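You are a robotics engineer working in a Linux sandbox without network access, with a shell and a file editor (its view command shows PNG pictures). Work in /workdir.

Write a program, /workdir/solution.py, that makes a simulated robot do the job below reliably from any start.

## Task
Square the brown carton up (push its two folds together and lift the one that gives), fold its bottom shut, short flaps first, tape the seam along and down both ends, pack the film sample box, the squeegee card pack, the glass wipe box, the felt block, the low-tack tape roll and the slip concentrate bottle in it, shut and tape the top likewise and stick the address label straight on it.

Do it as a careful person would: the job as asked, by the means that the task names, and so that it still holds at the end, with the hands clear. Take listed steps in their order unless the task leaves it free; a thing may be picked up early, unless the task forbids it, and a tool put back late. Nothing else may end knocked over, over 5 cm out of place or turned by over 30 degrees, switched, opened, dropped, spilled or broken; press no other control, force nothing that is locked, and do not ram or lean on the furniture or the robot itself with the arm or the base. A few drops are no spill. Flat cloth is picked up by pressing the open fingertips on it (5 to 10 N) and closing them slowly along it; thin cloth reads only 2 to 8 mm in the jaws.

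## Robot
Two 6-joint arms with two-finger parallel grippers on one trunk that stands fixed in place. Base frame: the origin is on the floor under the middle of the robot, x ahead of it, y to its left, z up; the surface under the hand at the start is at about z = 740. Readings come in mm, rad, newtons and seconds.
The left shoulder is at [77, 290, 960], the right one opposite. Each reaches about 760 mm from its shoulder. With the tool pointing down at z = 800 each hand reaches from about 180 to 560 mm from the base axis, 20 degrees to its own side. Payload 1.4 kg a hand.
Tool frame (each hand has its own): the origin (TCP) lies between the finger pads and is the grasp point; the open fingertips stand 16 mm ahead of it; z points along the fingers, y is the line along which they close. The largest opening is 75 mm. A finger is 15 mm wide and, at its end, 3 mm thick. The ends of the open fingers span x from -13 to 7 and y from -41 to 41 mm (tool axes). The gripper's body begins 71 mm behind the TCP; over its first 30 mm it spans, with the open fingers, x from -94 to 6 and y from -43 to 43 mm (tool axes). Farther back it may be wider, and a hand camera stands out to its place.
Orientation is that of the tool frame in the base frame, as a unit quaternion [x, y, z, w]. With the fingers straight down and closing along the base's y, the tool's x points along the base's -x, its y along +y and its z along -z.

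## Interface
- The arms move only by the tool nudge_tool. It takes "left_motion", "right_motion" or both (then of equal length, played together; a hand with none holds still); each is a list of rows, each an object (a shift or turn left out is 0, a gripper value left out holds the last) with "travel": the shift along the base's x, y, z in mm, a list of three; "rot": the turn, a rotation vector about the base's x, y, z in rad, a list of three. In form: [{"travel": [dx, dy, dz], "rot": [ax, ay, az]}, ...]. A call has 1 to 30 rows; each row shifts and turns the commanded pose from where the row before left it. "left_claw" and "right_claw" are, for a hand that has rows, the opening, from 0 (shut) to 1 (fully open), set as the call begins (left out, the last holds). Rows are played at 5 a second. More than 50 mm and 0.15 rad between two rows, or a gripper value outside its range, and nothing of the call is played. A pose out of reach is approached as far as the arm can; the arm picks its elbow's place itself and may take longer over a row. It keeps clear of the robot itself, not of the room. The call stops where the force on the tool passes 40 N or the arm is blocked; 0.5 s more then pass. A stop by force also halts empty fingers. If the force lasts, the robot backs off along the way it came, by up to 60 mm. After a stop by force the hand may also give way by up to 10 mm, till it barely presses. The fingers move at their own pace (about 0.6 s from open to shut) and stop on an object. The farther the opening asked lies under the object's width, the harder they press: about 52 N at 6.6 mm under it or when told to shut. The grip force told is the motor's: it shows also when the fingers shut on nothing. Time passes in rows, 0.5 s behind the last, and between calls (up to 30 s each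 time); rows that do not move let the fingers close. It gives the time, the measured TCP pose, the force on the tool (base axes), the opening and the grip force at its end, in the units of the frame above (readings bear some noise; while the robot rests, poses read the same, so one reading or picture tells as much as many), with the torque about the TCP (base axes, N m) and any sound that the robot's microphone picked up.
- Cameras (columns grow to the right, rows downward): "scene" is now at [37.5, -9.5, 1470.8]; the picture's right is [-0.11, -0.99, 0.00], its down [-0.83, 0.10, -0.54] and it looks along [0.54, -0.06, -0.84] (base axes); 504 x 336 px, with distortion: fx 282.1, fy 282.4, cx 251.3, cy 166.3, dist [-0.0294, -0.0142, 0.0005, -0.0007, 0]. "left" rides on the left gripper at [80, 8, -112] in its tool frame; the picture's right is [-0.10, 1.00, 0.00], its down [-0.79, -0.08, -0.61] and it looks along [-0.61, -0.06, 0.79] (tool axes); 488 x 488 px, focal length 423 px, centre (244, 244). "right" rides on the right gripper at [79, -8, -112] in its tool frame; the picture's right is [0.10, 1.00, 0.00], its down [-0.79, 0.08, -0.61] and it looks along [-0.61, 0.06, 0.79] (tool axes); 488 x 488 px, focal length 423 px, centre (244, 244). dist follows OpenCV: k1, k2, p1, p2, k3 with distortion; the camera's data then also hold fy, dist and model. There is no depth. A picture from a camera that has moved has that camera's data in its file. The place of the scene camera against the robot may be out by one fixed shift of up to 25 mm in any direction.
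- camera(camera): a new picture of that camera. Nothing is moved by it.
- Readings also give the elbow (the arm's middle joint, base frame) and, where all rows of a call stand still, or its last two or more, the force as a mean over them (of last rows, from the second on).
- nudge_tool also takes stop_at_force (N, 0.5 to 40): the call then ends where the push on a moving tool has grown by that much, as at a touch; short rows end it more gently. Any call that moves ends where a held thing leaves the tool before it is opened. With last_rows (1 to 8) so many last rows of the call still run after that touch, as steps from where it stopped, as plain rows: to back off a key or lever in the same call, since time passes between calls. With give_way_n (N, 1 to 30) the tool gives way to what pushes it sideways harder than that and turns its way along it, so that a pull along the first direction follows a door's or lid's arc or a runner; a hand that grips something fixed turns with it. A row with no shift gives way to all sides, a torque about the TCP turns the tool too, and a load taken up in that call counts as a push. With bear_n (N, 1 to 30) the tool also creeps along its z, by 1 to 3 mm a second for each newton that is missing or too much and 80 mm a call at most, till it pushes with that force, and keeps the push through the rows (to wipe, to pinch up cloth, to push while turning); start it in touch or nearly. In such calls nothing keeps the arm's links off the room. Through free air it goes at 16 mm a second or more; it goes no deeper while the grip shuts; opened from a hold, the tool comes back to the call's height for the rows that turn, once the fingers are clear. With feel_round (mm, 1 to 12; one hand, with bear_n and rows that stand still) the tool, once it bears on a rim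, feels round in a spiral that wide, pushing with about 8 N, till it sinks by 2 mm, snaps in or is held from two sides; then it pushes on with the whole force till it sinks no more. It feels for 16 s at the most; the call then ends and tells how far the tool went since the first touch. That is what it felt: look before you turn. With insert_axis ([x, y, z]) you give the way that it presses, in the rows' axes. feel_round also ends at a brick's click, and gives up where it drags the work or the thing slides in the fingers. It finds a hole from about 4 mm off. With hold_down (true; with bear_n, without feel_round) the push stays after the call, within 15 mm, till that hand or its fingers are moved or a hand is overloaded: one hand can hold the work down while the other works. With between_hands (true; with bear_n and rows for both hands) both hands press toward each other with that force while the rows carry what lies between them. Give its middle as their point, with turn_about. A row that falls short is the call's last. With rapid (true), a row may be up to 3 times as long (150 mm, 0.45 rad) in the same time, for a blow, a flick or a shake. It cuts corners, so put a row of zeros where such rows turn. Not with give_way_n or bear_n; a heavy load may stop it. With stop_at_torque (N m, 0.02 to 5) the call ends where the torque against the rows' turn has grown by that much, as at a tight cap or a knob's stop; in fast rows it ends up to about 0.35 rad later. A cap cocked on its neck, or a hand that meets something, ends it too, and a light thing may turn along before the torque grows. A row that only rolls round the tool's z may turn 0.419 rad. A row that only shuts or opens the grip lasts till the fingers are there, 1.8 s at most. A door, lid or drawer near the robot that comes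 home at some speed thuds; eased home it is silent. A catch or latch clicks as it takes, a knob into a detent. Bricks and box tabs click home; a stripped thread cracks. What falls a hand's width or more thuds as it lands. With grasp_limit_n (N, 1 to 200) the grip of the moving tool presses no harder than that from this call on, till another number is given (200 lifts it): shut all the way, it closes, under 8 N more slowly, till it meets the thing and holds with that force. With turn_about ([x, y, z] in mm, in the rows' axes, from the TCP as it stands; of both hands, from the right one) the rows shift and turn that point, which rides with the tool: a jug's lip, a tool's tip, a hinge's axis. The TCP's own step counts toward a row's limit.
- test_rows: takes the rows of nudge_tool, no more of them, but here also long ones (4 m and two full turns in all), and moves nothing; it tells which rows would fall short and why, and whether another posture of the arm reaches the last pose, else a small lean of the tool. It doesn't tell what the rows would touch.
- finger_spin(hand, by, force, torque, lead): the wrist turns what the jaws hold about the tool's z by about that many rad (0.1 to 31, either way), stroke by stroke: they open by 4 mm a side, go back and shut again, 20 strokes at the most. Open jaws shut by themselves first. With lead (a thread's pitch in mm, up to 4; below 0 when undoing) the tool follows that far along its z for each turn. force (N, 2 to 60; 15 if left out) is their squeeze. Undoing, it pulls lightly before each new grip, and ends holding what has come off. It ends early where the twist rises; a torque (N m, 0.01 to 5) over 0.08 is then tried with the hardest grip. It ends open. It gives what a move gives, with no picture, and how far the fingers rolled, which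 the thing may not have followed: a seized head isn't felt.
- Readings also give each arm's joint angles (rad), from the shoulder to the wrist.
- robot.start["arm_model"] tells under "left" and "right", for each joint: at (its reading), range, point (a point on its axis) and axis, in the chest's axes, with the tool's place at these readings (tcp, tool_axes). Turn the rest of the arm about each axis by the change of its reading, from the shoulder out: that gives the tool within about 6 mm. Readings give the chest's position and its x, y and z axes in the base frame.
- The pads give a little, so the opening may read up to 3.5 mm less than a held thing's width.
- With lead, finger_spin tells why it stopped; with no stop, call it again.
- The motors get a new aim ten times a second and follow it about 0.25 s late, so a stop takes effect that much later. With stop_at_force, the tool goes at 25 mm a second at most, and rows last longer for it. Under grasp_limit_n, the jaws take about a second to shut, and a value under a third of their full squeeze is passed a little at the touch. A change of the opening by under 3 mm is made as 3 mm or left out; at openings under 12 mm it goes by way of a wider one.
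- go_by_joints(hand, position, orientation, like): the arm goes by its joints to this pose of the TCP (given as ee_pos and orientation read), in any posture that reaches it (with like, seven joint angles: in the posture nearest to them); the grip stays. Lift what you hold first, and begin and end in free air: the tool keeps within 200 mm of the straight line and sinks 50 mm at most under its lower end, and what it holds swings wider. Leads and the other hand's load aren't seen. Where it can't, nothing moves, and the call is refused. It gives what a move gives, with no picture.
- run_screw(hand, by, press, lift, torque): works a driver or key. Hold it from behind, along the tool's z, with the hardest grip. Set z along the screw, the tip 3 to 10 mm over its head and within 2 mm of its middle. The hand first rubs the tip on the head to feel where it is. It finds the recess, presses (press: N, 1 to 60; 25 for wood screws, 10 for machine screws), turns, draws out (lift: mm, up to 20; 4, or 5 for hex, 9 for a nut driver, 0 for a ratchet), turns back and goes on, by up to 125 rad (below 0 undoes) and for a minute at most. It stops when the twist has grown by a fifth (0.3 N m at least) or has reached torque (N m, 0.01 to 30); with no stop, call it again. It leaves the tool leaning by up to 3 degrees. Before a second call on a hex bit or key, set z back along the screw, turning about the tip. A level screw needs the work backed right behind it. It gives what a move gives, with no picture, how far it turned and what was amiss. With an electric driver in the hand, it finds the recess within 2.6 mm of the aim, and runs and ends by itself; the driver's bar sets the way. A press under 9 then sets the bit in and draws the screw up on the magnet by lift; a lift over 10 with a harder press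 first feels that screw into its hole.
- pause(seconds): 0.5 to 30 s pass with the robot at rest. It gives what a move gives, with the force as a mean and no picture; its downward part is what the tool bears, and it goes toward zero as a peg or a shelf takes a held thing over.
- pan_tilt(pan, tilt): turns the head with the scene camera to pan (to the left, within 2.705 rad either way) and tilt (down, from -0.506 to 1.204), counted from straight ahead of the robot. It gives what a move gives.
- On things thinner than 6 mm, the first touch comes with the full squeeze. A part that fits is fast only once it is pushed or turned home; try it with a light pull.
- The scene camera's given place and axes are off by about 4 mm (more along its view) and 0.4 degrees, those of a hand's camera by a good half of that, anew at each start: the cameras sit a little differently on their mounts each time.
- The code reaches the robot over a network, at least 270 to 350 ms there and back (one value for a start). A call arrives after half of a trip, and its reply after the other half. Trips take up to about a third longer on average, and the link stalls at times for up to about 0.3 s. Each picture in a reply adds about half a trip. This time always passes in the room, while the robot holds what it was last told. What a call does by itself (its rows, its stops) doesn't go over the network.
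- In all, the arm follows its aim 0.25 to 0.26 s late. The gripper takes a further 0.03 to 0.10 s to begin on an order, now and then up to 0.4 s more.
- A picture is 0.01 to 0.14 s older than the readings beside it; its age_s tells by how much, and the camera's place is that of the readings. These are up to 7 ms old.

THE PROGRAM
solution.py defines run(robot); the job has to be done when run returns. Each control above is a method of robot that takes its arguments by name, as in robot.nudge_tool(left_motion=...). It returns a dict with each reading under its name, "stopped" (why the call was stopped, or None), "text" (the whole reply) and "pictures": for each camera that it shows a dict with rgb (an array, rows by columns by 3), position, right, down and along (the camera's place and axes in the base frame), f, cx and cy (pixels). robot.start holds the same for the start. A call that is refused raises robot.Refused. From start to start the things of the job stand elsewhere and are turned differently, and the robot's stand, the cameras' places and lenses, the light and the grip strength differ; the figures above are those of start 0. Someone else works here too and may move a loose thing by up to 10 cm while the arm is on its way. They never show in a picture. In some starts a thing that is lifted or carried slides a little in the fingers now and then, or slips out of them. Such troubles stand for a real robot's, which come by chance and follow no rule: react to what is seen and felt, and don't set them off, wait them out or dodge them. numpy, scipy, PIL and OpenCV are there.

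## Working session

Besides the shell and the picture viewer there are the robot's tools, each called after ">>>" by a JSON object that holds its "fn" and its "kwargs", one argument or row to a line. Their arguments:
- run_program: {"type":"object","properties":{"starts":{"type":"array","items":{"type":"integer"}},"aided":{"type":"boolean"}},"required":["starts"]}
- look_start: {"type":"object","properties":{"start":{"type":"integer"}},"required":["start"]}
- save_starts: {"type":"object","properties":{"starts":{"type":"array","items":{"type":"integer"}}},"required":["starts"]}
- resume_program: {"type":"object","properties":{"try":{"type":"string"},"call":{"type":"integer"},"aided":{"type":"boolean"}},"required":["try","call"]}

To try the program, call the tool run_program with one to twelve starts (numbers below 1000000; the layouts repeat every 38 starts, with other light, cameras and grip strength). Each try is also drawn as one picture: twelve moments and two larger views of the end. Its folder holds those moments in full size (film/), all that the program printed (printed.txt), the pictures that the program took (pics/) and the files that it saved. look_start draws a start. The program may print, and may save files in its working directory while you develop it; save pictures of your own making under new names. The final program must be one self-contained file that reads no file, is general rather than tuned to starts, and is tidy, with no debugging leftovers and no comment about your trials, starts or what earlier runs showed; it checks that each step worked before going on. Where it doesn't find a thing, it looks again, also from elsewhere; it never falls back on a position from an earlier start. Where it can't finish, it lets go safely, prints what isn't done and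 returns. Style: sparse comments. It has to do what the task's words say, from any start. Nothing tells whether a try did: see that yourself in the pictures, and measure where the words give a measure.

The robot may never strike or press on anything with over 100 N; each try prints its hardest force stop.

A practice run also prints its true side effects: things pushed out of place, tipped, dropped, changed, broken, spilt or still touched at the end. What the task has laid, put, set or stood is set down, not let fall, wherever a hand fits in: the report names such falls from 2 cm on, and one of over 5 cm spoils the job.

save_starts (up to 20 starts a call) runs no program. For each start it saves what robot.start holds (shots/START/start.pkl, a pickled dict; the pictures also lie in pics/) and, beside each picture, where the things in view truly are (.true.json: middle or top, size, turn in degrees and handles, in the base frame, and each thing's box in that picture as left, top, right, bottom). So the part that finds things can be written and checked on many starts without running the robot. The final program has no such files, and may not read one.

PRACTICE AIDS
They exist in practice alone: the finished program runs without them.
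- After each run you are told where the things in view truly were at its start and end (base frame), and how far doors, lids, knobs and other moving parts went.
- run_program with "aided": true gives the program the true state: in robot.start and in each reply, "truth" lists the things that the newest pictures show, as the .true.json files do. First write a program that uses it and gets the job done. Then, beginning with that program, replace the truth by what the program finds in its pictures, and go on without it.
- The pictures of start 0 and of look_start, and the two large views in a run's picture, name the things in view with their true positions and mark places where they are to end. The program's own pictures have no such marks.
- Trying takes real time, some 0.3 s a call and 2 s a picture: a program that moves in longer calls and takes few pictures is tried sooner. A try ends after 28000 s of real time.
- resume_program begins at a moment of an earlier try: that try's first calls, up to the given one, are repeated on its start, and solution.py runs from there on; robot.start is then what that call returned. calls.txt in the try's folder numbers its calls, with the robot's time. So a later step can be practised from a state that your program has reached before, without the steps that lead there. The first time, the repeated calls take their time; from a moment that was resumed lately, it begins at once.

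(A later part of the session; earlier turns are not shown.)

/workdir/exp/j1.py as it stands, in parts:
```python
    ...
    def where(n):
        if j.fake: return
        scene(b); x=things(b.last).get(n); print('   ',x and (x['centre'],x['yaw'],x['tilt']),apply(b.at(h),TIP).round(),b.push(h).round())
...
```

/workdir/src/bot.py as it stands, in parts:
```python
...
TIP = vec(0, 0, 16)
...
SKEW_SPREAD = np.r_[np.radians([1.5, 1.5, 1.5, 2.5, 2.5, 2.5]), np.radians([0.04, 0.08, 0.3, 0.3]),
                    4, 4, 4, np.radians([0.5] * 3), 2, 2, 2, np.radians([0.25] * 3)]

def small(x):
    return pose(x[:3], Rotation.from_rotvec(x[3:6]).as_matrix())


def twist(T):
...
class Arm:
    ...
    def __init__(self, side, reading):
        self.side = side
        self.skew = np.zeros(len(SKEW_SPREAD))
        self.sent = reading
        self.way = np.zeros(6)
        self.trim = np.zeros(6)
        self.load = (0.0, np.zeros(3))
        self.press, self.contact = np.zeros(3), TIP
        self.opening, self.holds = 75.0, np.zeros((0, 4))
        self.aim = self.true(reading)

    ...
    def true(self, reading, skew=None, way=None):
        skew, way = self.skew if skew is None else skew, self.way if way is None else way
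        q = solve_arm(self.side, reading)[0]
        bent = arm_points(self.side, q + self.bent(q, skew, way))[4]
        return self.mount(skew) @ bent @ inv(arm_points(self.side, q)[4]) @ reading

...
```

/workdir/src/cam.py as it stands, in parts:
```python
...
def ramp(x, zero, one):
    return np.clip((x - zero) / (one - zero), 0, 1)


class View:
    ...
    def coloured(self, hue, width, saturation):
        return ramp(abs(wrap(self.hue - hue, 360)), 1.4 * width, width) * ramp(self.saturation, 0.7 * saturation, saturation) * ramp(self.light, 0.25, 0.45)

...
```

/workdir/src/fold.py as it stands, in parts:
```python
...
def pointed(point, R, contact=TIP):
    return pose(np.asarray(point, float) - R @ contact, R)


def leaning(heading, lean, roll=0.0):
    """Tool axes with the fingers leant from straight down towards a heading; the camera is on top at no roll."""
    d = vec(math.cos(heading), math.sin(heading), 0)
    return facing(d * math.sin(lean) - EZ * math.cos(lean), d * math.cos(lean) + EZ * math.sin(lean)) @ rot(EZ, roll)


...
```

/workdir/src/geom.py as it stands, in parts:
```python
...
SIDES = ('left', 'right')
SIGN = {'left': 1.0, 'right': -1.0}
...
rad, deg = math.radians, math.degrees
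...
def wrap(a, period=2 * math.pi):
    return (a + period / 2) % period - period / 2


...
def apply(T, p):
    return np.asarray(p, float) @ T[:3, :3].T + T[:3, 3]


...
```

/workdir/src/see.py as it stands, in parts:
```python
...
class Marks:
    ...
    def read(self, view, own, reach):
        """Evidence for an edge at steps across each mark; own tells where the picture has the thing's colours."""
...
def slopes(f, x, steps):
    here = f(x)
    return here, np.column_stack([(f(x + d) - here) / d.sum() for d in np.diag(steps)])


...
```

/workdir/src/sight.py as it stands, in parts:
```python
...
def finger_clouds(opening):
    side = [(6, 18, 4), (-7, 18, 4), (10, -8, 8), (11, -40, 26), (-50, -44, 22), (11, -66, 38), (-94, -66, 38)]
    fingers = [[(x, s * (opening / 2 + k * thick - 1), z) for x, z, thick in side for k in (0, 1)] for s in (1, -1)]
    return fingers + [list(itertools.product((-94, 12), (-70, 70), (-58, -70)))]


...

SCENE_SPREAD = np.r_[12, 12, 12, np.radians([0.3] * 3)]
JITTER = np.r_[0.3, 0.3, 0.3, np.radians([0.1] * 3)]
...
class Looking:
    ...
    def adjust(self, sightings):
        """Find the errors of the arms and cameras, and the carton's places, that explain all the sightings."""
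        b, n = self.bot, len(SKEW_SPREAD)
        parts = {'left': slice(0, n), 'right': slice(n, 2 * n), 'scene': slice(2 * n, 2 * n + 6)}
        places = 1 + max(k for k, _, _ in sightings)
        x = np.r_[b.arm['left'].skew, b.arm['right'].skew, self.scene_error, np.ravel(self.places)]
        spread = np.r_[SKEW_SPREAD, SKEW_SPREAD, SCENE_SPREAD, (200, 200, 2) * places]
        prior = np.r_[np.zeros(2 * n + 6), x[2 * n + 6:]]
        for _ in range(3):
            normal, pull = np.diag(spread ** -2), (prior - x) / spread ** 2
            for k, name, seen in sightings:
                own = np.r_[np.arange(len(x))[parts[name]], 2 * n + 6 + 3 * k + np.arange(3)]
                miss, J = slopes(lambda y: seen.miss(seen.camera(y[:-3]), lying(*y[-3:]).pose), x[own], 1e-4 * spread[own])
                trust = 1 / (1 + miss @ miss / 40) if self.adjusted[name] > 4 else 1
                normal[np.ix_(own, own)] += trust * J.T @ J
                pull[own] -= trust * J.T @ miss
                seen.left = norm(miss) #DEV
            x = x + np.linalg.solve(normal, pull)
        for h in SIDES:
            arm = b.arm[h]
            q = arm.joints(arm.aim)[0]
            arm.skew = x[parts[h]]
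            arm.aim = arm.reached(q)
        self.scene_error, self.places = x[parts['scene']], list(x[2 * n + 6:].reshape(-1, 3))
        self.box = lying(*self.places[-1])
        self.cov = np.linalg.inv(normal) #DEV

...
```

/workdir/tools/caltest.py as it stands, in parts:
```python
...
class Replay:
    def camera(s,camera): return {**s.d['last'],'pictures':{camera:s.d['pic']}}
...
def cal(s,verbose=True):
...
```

View /workdir/v/a.png

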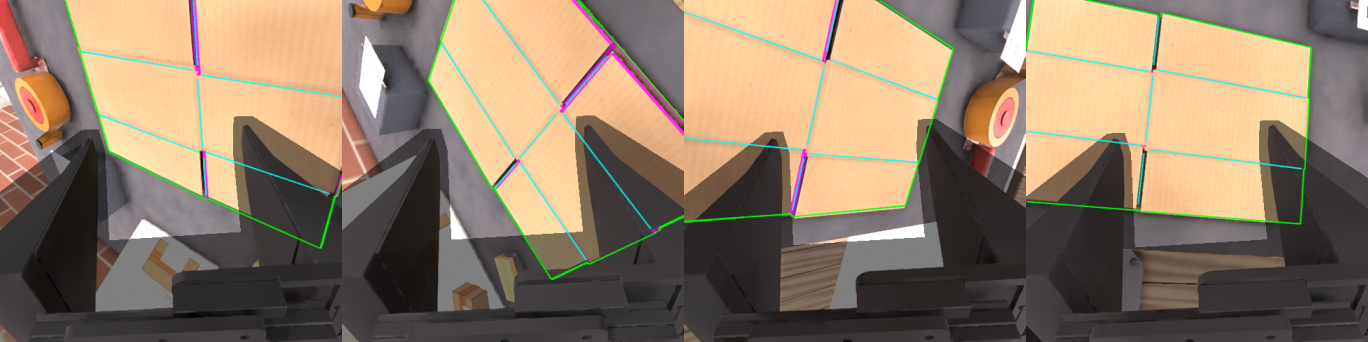

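```bash
cd /workdir && python3 - <<'E'
s=open('src/cam.py').read()
s=s.replace('''        return ramp(abs(wrap(self.hue - hue, 360)), 1.4 * width, width) * ramp(self.saturation, 0.7 * saturation, saturation) * ramp(self.light, 0.25, 0.45)''',
'''        glare = ramp(cv2.blur(self.rgb, (3, 3)).max(-1), 235, 252)
        off = abs(wrap(self.hue - hue - 7 * glare * (hue < 60), 360)) - 7 * glare
        return ramp(off, 1.4 * width, width) * ramp(self.saturation * (1 + 0.3 * glare), 0.7 * saturation, saturation) * ramp(self.light, 0.25, 0.45)''')
open('src/cam.py','w').write(s)
s=open('src/sight.py').read()
s=s.replace("(-94, 12), (-70, 70), (-58, -70)","(-94, 9), (-70, 70), (-65, -72)")
open('src/sight.py','w').write(s)
E
python3 tools/caltest.py
```

```text
0 13s bad [] err [ 1. -6.] scene [ -5.2 -13.3  -3.3] [-0.1  0.2  0.1] miss [1, 1, 2, 3, 1, 2, 2, 1, 2, 2, 2, 4, 2, 1, 2, 2, 2, 2, 3, 2, 2, 1, 2, 3, 1]
[ 270. -352.  994.  444.]
   poster [737.3, -128.53, -0.01, 0.52, 422.86, 303.8]
4 13s bad [] err [-1.1  2.7] scene [ 3.6 11.5 -7.2] [-0.1 -0.2 -0.1] miss [1, 3, 2, 2, 2, 2, 3, 2, 2, 1, 3, 5, 2, 3, 2, 2, 2, 3, 4, 2, 2, 2, 2, 2, 2]
5 13s bad [] err [ 0.1 -5.5] scene [ 6.  -0.1 -5.2] [-0.1  0.2  0.3] miss [2, 2, 2, 6, 2, 1, 2, 2, 1, 1, 2, 2, 2, 2, 2, 2, 3, 4, 2, 2, 2, 1, 3, 2, 2]
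6 15s bad [] err [-12.5   3.9] scene [-10.1 -12.9  -5.8] [-0.2  0.1 -0.2] miss [1, 1, 2, 1, 2, 2, 2, 2, 4, 2, 7, 3, 2, 2, 2, 2, 2, 2, 2, 2, 3, 2, 1, 2, 2]
7 14s bad [(23, 0.53)] err [-10.2  -5.2] scene [-21.   -3.   -6.3] [-0.3  0.1  0.1] miss [1, 3, 3, 1, 3, 1, 2, 1, 2, 2, 1, 1, 1, 1, 2, 3, 3, 2, 2, 4, 3, 3, 4, 4]
8 15s bad [] err [5.4 4.7] scene [ 18.8   7.7 -13.4] [ 0.  -0.1 -0.3] miss [1, 2, 1, 4, 1, 1, 2, 2, 1, 2, 2, 2, 2, 3, 2, 4, 3, 2, 3, 2, 2, 2, 3, 2, 2]
[ 185. -700.  890.  504.]
   poster [653.42, -62.05, 0.06, 0.52, 423.62, 303.96]
9 14s bad [(1, 0.67), (9, 0.64), (21, 0.49), (22, 0.59)] err [-7.6 -5.1] scene [-12.7   5.2  -5.8] [-0.1 -0.   0.1] miss [0, 1, 1, 2, 2, 2, 1, 2, 1, 1, 3, 2, 2, 2, 3, 1, 1, 2, 1, 2, 2]
10 15s bad [] err [-13.   -3.6] scene [-20.1 -14.   -3.6] [-0.2  0.2  0. ] miss [0, 2, 1, 1, 2, 2, 6, 3, 5, 2, 3, 3, 2, 2, 2, 3, 2, 2, 1, 2, 2, 2, 2, 2, 1]
11 15s bad [] err [-8.6  1.4] scene [-0.3 -9.3 -3. ] [-0.1  0.1 -0. ] miss [1, 1, 2, 3, 1, 1, 2, 2, 3, 5, 4, 3, 2, 2, 3, 2, 2, 1, 2, 3, 1, 3, 3, 3, 4]
12 14s bad [] err [11.5  0.1] scene [25.  -7.2  4. ] [ 0.1  0.1 -0.2] miss [1, 2, 2, 2, 3, 1, 1, 1, 3, 1, 1, 2, 2, 4, 5, 3, 2, 3, 4, 2, 1, 3, 2, 3, 3]
mean [-0.03  0.14 -0.12  0.72  0.04 -0.3  -0.01  0.01 -0.07 -0.24  0.09  0.2  -1.33 -0.   -0.64 -0.02  0.5  -0.34  1.34 -0.04  0.01 -0.01]
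sd [0.47 0.4  0.39 2.38 1.12 2.27 0.02 0.03 0.19 0.11 3.69 1.79 2.51 0.21 0.36 0.05 1.38 0.99 3.57 0.14 0.07 0.08]
post [0.57 0.36 0.36 0.24 0.08 0.29 0.02 0.06 0.15 0.24 3.27 2.87 1.5  0.15 0.18 0.48 0.63 0.56 0.91 0.06 0.16 0.2 ]
```

```bash
cd /workdir && python3 - <<'E'
s=open('src/sight.py').read()
s=s.replace("prior = np.r_[np.zeros(2 * n + 6), x[2 * n + 6:]]","prior = np.r_[SKEW_USUAL, SKEW_USUAL, np.zeros(6), x[2 * n + 6:]]")
open('src/sight.py','w').write(s)
s=open('src/bot.py').read()
s=s.replace("\n\n\ndef small(x)","\nSKEW_USUAL = np.zeros(22)\n\n\ndef small(x)").replace("self.skew = np.zeros(len(SKEW_SPREAD))","self.skew = SKEW_USUAL")
open('src/bot.py','w').write(s)
E
cat > /tmp/a.py <<'E'
__name__='x'
exec(open('/workdir/tools/caltest.py').read())
A=[cal(s,False) for s in (0,4,5,6,7,8,9,10,11,12)]
u=np.where(SKEW_SPREAD>1,1,57.3); np.set_printoptions(precision=2)
free=[1,2,3,6,7,8,9,10,12,14]
for it in range(12):
    K=[];V=[]
    for j,S,D in A:
        j.adjust(S); K+=[j.bot.arm[h].skew for h in SIDES]; V+=[np.diag(j.cov)[:22],np.diag(j.cov)[22:44]]
    K=np.array(K); m=np.zeros(22); m[free]=K.mean(0)[free]
    SKEW_USUAL=m; SKEW_SPREAD=np.sqrt(((K-m)**2).mean(0)+np.mean(V,0))
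    if it in(0,5,11): print('mean',m*u); print('sd',SKEW_SPREAD*u, 'miss',np.sqrt(np.mean([e.left**2 for _,S,_ in A for _,_,e in S])))
# predicted tcp uncertainty relative to carton
j,S,D=A[3]
for h,o in (('left',0),('right',22)):
  for T in (pointed((430,0,900),leaning(SIGN[h]*-0.7,0.4,math.pi)),pointed((430,SIGN[h]*100,900),leaning(SIGN[h]*-1.5,0.95,0)),pointed((400,SIGN[h]*380,760),leaning(0,0,math.pi))):
    a=j.bot.arm[h]; J=slopes(lambda k:apply(a.true(T,k),TIP),a.skew,1e-3*SKEW_SPREAD)[1]; F=np.zeros((3,53)); F[:,o:o+22]=J; F[:2,50:52]=-np.eye(2)
    print(h,np.sqrt(np.diag(F@j.cov@F.T)))
print(np.array([np.r_[j.scene_error[:3],np.degrees(j.scene_error[3:])] for j,_,_ in A]).std(0))
E
python3 /tmp/a.py
```

```text
mean [ 0.    0.14 -0.12  0.72  0.    0.   -0.01  0.01 -0.07 -0.24  0.09  0.   -1.33  0.   -0.64  0.    0.    0.    0.    0.    0.    0.  ]
sd [0.74 0.52 0.53 2.4  1.13 2.3  0.02 0.07 0.24 0.26 4.93 3.37 2.92 0.25 0.39 0.48 1.59 1.18 3.9  0.16 0.17 0.21] miss 2.33146422438499
mean [ 0.    0.31 -0.15  0.8   0.    0.   -0.01  0.03 -0.15 -0.66  0.84  0.   -1.71  0.   -0.86  0.    0.    0.    0.    0.    0.    0.  ]
sd [0.28 0.28 0.24 2.41 1.12 2.27 0.01 0.03 0.14 0.16 7.77 2.12 1.87 0.17 0.32 0.27 1.53 1.15 4.51 0.14 0.08 0.12] miss 2.3396699736353903
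mean [ 0.    0.34 -0.16  0.8   0.    0.   -0.01  0.03 -0.18 -0.74  1.38  0.   -1.68  0.   -0.89  0.    0.    0.    0.    0.    0.    0.  ]
sd [0.18 0.29 0.2  2.42 1.12 2.27 0.01 0.03 0.12 0.13 8.34 2.01 1.81 0.18 0.32 0.17 1.53 1.18 4.54 0.14 0.07 0.1 ] miss 2.3525994295213377
left [0.43 0.48 0.64]
left [0.66 0.6  0.67]
left [1.52 0.78 0.79]
right [0.48 0.41 0.75]
right [0.38 0.44 0.59]
right [0.94 0.51 0.64]
[12.31  8.66  4.04  0.1   0.09  0.14]
```

```bash
cd /workdir && python3 - <<'E'
import re
s=open('src/bot.py').read()
a=s.index('FLEX = '); b=s.index('def small')
s=s[:a]+'''FLEX = np.radians([0.0, -0.05, -0.03, -0.66, -0.95, -0.1])
# An arm's errors: joint zeros, extra flex of four joints, the shift and turn of its foot, and those of its camera.
SKEW_USUAL = np.r_[np.radians([0, 0.3, -0.15]), np.zeros(9), -1.7, 0, rad(-0.88), np.zeros(7)]
SKEW_SPREAD = np.r_[np.radians([0.4, 0.4, 0.35, 2.6, 1.3, 2.4, 0.015, 0.04, 0.15, 0.2]),
                    8, 2.5, 2, np.radians([0.2, 0.35, 0.25]), 1.6, 1.3, 4.5, np.radians([0.15, 0.1, 0.15])]


'''+s[b:]
open('src/bot.py','w').write(s)
s=open('src/sight.py').read()
s=s.replace("np.r_[12, 12, 12, np.radians([0.3] * 3)]","np.r_[13, 12, 9, np.radians([0.25] * 3)]")
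open('src/sight.py','w').write(s)
E
ls exp | tr '\n' ' '; ls runs | tr '\n' ' ' | cut -c1-400; for f in e5 e6; do [ -f exp/$f.py ] && cat exp/$f.py; done; grep -v '^  \[' runs/011_start15/printed.txt | cut -c1-200 | head -30;  grep -v '^  \[' runs/009_start15/printed.txt | cut -c1-150 | head -14; cat tools/layouts.py | head -20
```

```text
b1.py e1.py e2.py e3.py e4.py e5.py f1.py f2.py f3.py g1.py g2.py g3.py g4.py h1.py h2.py h3.py h4.py h5.py i1.py i2.py i3.py j1.py k1.py l1.py l2.py l3.py m1.py m2.py n1.py s2.py t1.py t2.py t3.py t4.py t5.py t6.py t7.py t8.py t9.py 003_start4 004_start5 005_start0 006_start15 006_start2 006_start20 007_start15 008_start15 009_start15 010_start15 011_start15 012_start15 013_start15 014_start15 015_start15 016_start15 017_start15 018_start15 019_start15 020_start15 021_start15 022_start15 023_start15 024_start15 025_start15 026_start15 027_start15 028_start15 029_start15 030_start15 031_start15 032_start15 033_start15 034_star
def run(robot):
    b=devbot(robot,15); QUIET[0]=True
    r=snap(b,show='xx'); T=things(r); fl=T['brown carton back bottom flap']; print(fl)
    H=vec(*fl['pivot']); RL=facing([0.3,-0.6,-0.8],-EX)
    b.move(left=shifted(b.aim('left'),(0,30,180)),right=shifted(b.aim('right'),(-20,-50,40)))
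    b.move(left=tip((450,20,930),RL),right=tip(H+vec(-55,-30,40),facing([0.6,0.4,-0.7],[0,0,1])@rot(EZ,rad(0))) if 0 else tip(H+vec(-55,-30,40),facing([0.6,0.4,-0.7],-EX)))
    b.move(left=tip((450,20,896),RL),speed=40); b.move(press={'left':(0,0,-8)},least=4); print(live(b))
    def at(a,off=3):
        d=vec(-math.cos(rad(a)),0,-math.sin(rad(a))); n=vec(-math.sin(rad(a)),0,math.cos(rad(a)))
        t=rad(np.interp(a,[0,90,150],[40,55,75]))
        return tip(H+d*60+n*off+vec(0,-30,0),facing([math.sin(t),0.35,-math.cos(t)],-EX+EZ*-1))
    for a in (20,45,70,90,90,110):
        b.move(right=[at(x) for x in np.arange(-10,a+1,5)],speed=60,rest=2); f=b.push('right'); s=live(b,'back bottom,left wall,left bottom,right bottom')
        b.move(right=[at(x) for x in np.arange(a,-11,-10)],speed=60,rest=2)
        print(a,f,s,'->',live(b,'back bottom'))
    snap(b)
SNAP scene  wall 1 left wall 21 c[448, 77, 772]; right wall 21 c[458, -145, 769]; back wall 158 c[456, -104, 800]
25 [17.4  4.3  8.2] [  1.4 -11.2   2.6] [ 3.  -1.6 -0.5] [ 0.  11.1 -0.6] left wall 26 c[448, 79, 779]; right wall 26 c[458, -142, 775]; back wall 153 c[456, -98, 813]
35 [13.3  3.1  6.6] [ 1.  -7.6  2.3] [ 3.6 -1.7  0.1] [-0.1  7.2  0.2] left wall 35 c[447, 85, 789]; right wall 35 c[454, -137, 786]; back wall 144 c[452, -87, 833]
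50 [10.6  4.5  8.7] [ 0.6 -5.4  3.7] [ 3.6 -1.8  0.6] [-0.1  5.2  0.3] left wall 51 c[446, 99, 804]; right wall 51 c[452, -124, 801]; back wall 128 c[450, -59, 863]
65 [ 9.2 10.  11. ] [ 0.5 -4.   4.7] [ 3.7 -1.8  0.6] [-0.1  5.   0.6] left wall 69 c[446, 119, 816]; right wall 69 c[451, -105, 813]; back wall 110 c[449, -20, 886]
80 [ 7.7 19.7 10.2] [ 0.9 -1.9  5. ] [ 3.7 -1.8  0.7] [-0.1  4.7  0.5] left wall 88 c[445, 142, 821]; right wall 88 c[451, -81, 819]; back wall 91 c[448, 28, 897]
  !! margin right 0.0 [0.64, 1.02, 0.66, 1.53, 1.99, 0.63]
90 [7.2 3.6 7.2] [ 1.2 -4.5  3.9] [ 3.8 -1.9  0.7] [-0.2  4.6  0.9] left wall 92 c[445, 145, 821]; right wall 92 c[451, -78, 819]; back wall 87 c[448, 36, 897]
  !! margin right -0.27 [0.69, 1.25, 0.23, 1.77, 2.01, 0.69]
100 [ 42.4  21.9 -11.7] [ 3.7 -4.7  0.9] [9.3 1.3 1.1] [0.3 5.3 3.8] left wall 135 c[455, 135, 831]; right wall 135 c[474, -85, 804]; back wall 45 c[460, 70, 879]
SNAP right  wall 8 left wall 135 c[454, 136, 831]; right wall 135 c[470, -85, 805]; back wall 45 c[458, 71, 879]
SNAP scene  wall 9 brown carton [466, -20, 756] y-86 t7; left wall 135 c[454, 136, 831]; right wall 135 c[470, -85, 805]; back wall 45 c[458, 71, 879]; left B 0; right T 0; left T 4; back T -1; right 
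CK over 39.5
  !! margin right -0.27 [0.69, 1.25, 0.23, 1.77, 2.01, 0.69]
left wall 133 c[454, 135, 831]; right wall 133 c[471, -85, 805]; back wall 47 c[459, 68, 881]
  !! margin right -0.28 [0.67, 1.23, 0.23, 1.79, 2.02, 0.66]
[56.  39.7  5.3] [ 0.6 -0.   2.8] left wall 113 c[454, 127, 812]; back wall 66 c[461, 45, 883]; right wall 113 c[472, -95, 813]
  !! margin right -0.28 [0.66, 1.23, 0.23, 1.79, 2.02, 0.66]
[33.  23.6 -1.4] [1.1 0.4 1.1] left wall 103 c[453, 110, 816]; back wall 76 c[453, 16, 891]; right wall 103 c[454, -114, 817]
  !! margin right -0.12 [0.64, 1.07, 0.52, 1.65, 2.02, 0.64]
[16.9 11.6 -4.9] [ 0.8 -0.2 -0.5] back wall 92 c[448, -28, 895]; left wall 87 c[452, 87, 819]; right wall 87 c[445, -136, 819]
  !! margin right -0.06 [0.61, 0.98, 0.65, 1.6, 2.03, 0.61]
[ 7.3  5.7 -2.6] [ 0.4 -0.2 -0.6] back wall 96 c[448, -37, 895]; left wall 84 c[452, 83, 818]; right wall 84 c[445, -141, 818]
back wall 96 c[448, -37, 895]; left wall 84 c[452, 83, 818]; right wall 84 c[445, -141, 818]
back wall 96 c[448, -37, 895]; left wall 84 c[452, 83, 818]; right wall 84 c[445, -141, 818]
back wall 96 c[448, -37, 895]; left wall 84 c[452, 83, 818]; right wall 84 c[445, -141, 818]
SNAP scene  wall 16 brown carton [449, -21, 742] y-92 t0; back wall 96 c[448, -37, 895]; left wall 84 c[452, 83, 818]; right wall 84 c[445, -141, 818]; back T -1; back B 0; left B 0; left T 1; right T
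CK free 59.1
SNAP scene  wall 1 
TRY -25 8 26 {'name': 'brown carton inside', 'top': [400.0, 35.0, 818.0], 'size': [208.0, 138.0], 'yaw': -90.0}
SNAP scene  wall 7 left wall 2 c[446, 71, 749]; back wall 177 c[449, -114, 753]
2 [9.7 0.7 2.5] [  0.9 -26.3  -1.8] [ 1.8 -1.2 -1.8] left wall 3 c[446, 71, 750]; back wall 176 c[450, -114, 755]
4 [10.3  1.1  2.3] [  1.  -26.2  -2. ] [ 1.8 -1.2 -1.8] left wall 4 c[447, 71, 751]; back wall 175 c[450, -113, 757]
6 [11.   1.2  3.3] [  1.1 -26.2  -1.7] [ 1.9 -1.2 -1.8] left wall 5 c[447, 72, 753]; back wall 174 c[451, -113, 760]
9 [11.5  1.2  3.5] [  1.2 -26.1  -1.8] [ 1.9 -1.2 -1.8] left wall 6 c[447, 72, 754]; back wall 173 c[451, -113, 763]
12 [13.   1.7  5.5] [  1.1 -26.1  -0.9] [ 1.9 -1.2 -1.8] left wall 8 c[447, 72, 757]; back wall 171 c[452, -112, 768]
16 [14.8  2.2  7.8] [  0.9 -26.1   0.2] [ 1.9 -1.3 -1.8] left wall 11 c[448, 73, 760]; back wall 168 c[454, -111, 775]
22 [15.8  3.2 10. ] [  1.  -25.9   0.8] [ 1.9 -1.4 -1.8] left wall 14 c[448, 74, 764]; back wall 165 c[455, -109, 783]
30 [18.1  6.2 17.4] [  0.4 -25.7   3.8] [ 1.8 -1.4 -1.8] left wall 21 c[448, 77, 772]; back wall 159 c[456, -104, 799]
CK  26.2
exec(open('/workdir/tools/lib.py').read())
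def layout(s):
    T={}
    for c in ('left','right','scene'): T.update({x['name']:x for x in json.load(open('/workdir/shots/%d/pics/000_%s.true.json'%(s,c)))['things']})
    return T
if __name__=='__main__':
    ims=[]; k=0.2
    COL={'film':(0,0,255),'sque':(255,120,0),'glas':(0,150,150),'felt':(120,70,20),'low-':(200,200,0),'slip':(0,160,0),'red ':(255,0,0),'addr':(90,90,90)}
    for s in range(38):
        T=layout(s); im=np.full((140,250,3),255,np.uint8)
        px=lambda P: np.round(np.c_[(600-P[:,1])*k,(850-P[:,0])*k]*16).astype(np.int32)
        def poly(F,a,b,c,d,col,fill=True):
            p=px(apply(F,[(a,c,0),(b,c,0),(b,d,0),(a,d,0)]))
            cv2.fillPoly(im,[p],col,cv2.LINE_AA,4) if fill else cv2.polylines(im,[p],True,col,1,cv2.LINE_AA,4)
        for n,x in T.items():
            if 'yaw' not in x or 'centre' not in x: continue
            F=pose(x['centre'],rot(EZ,rad(x['yaw'])))
            if n=='brown carton': poly(F,-110,260,-126,126,(225,200,160))
            else: a,b=x['size'][0]/2,x['size'][1]/2; poly(F,-a,a,-b,b,COL[n[:4]])
        poly(pose((440,-70,0),rot(EZ,rad(138))),-113,113,-78,78,(0,0,0),False)
```

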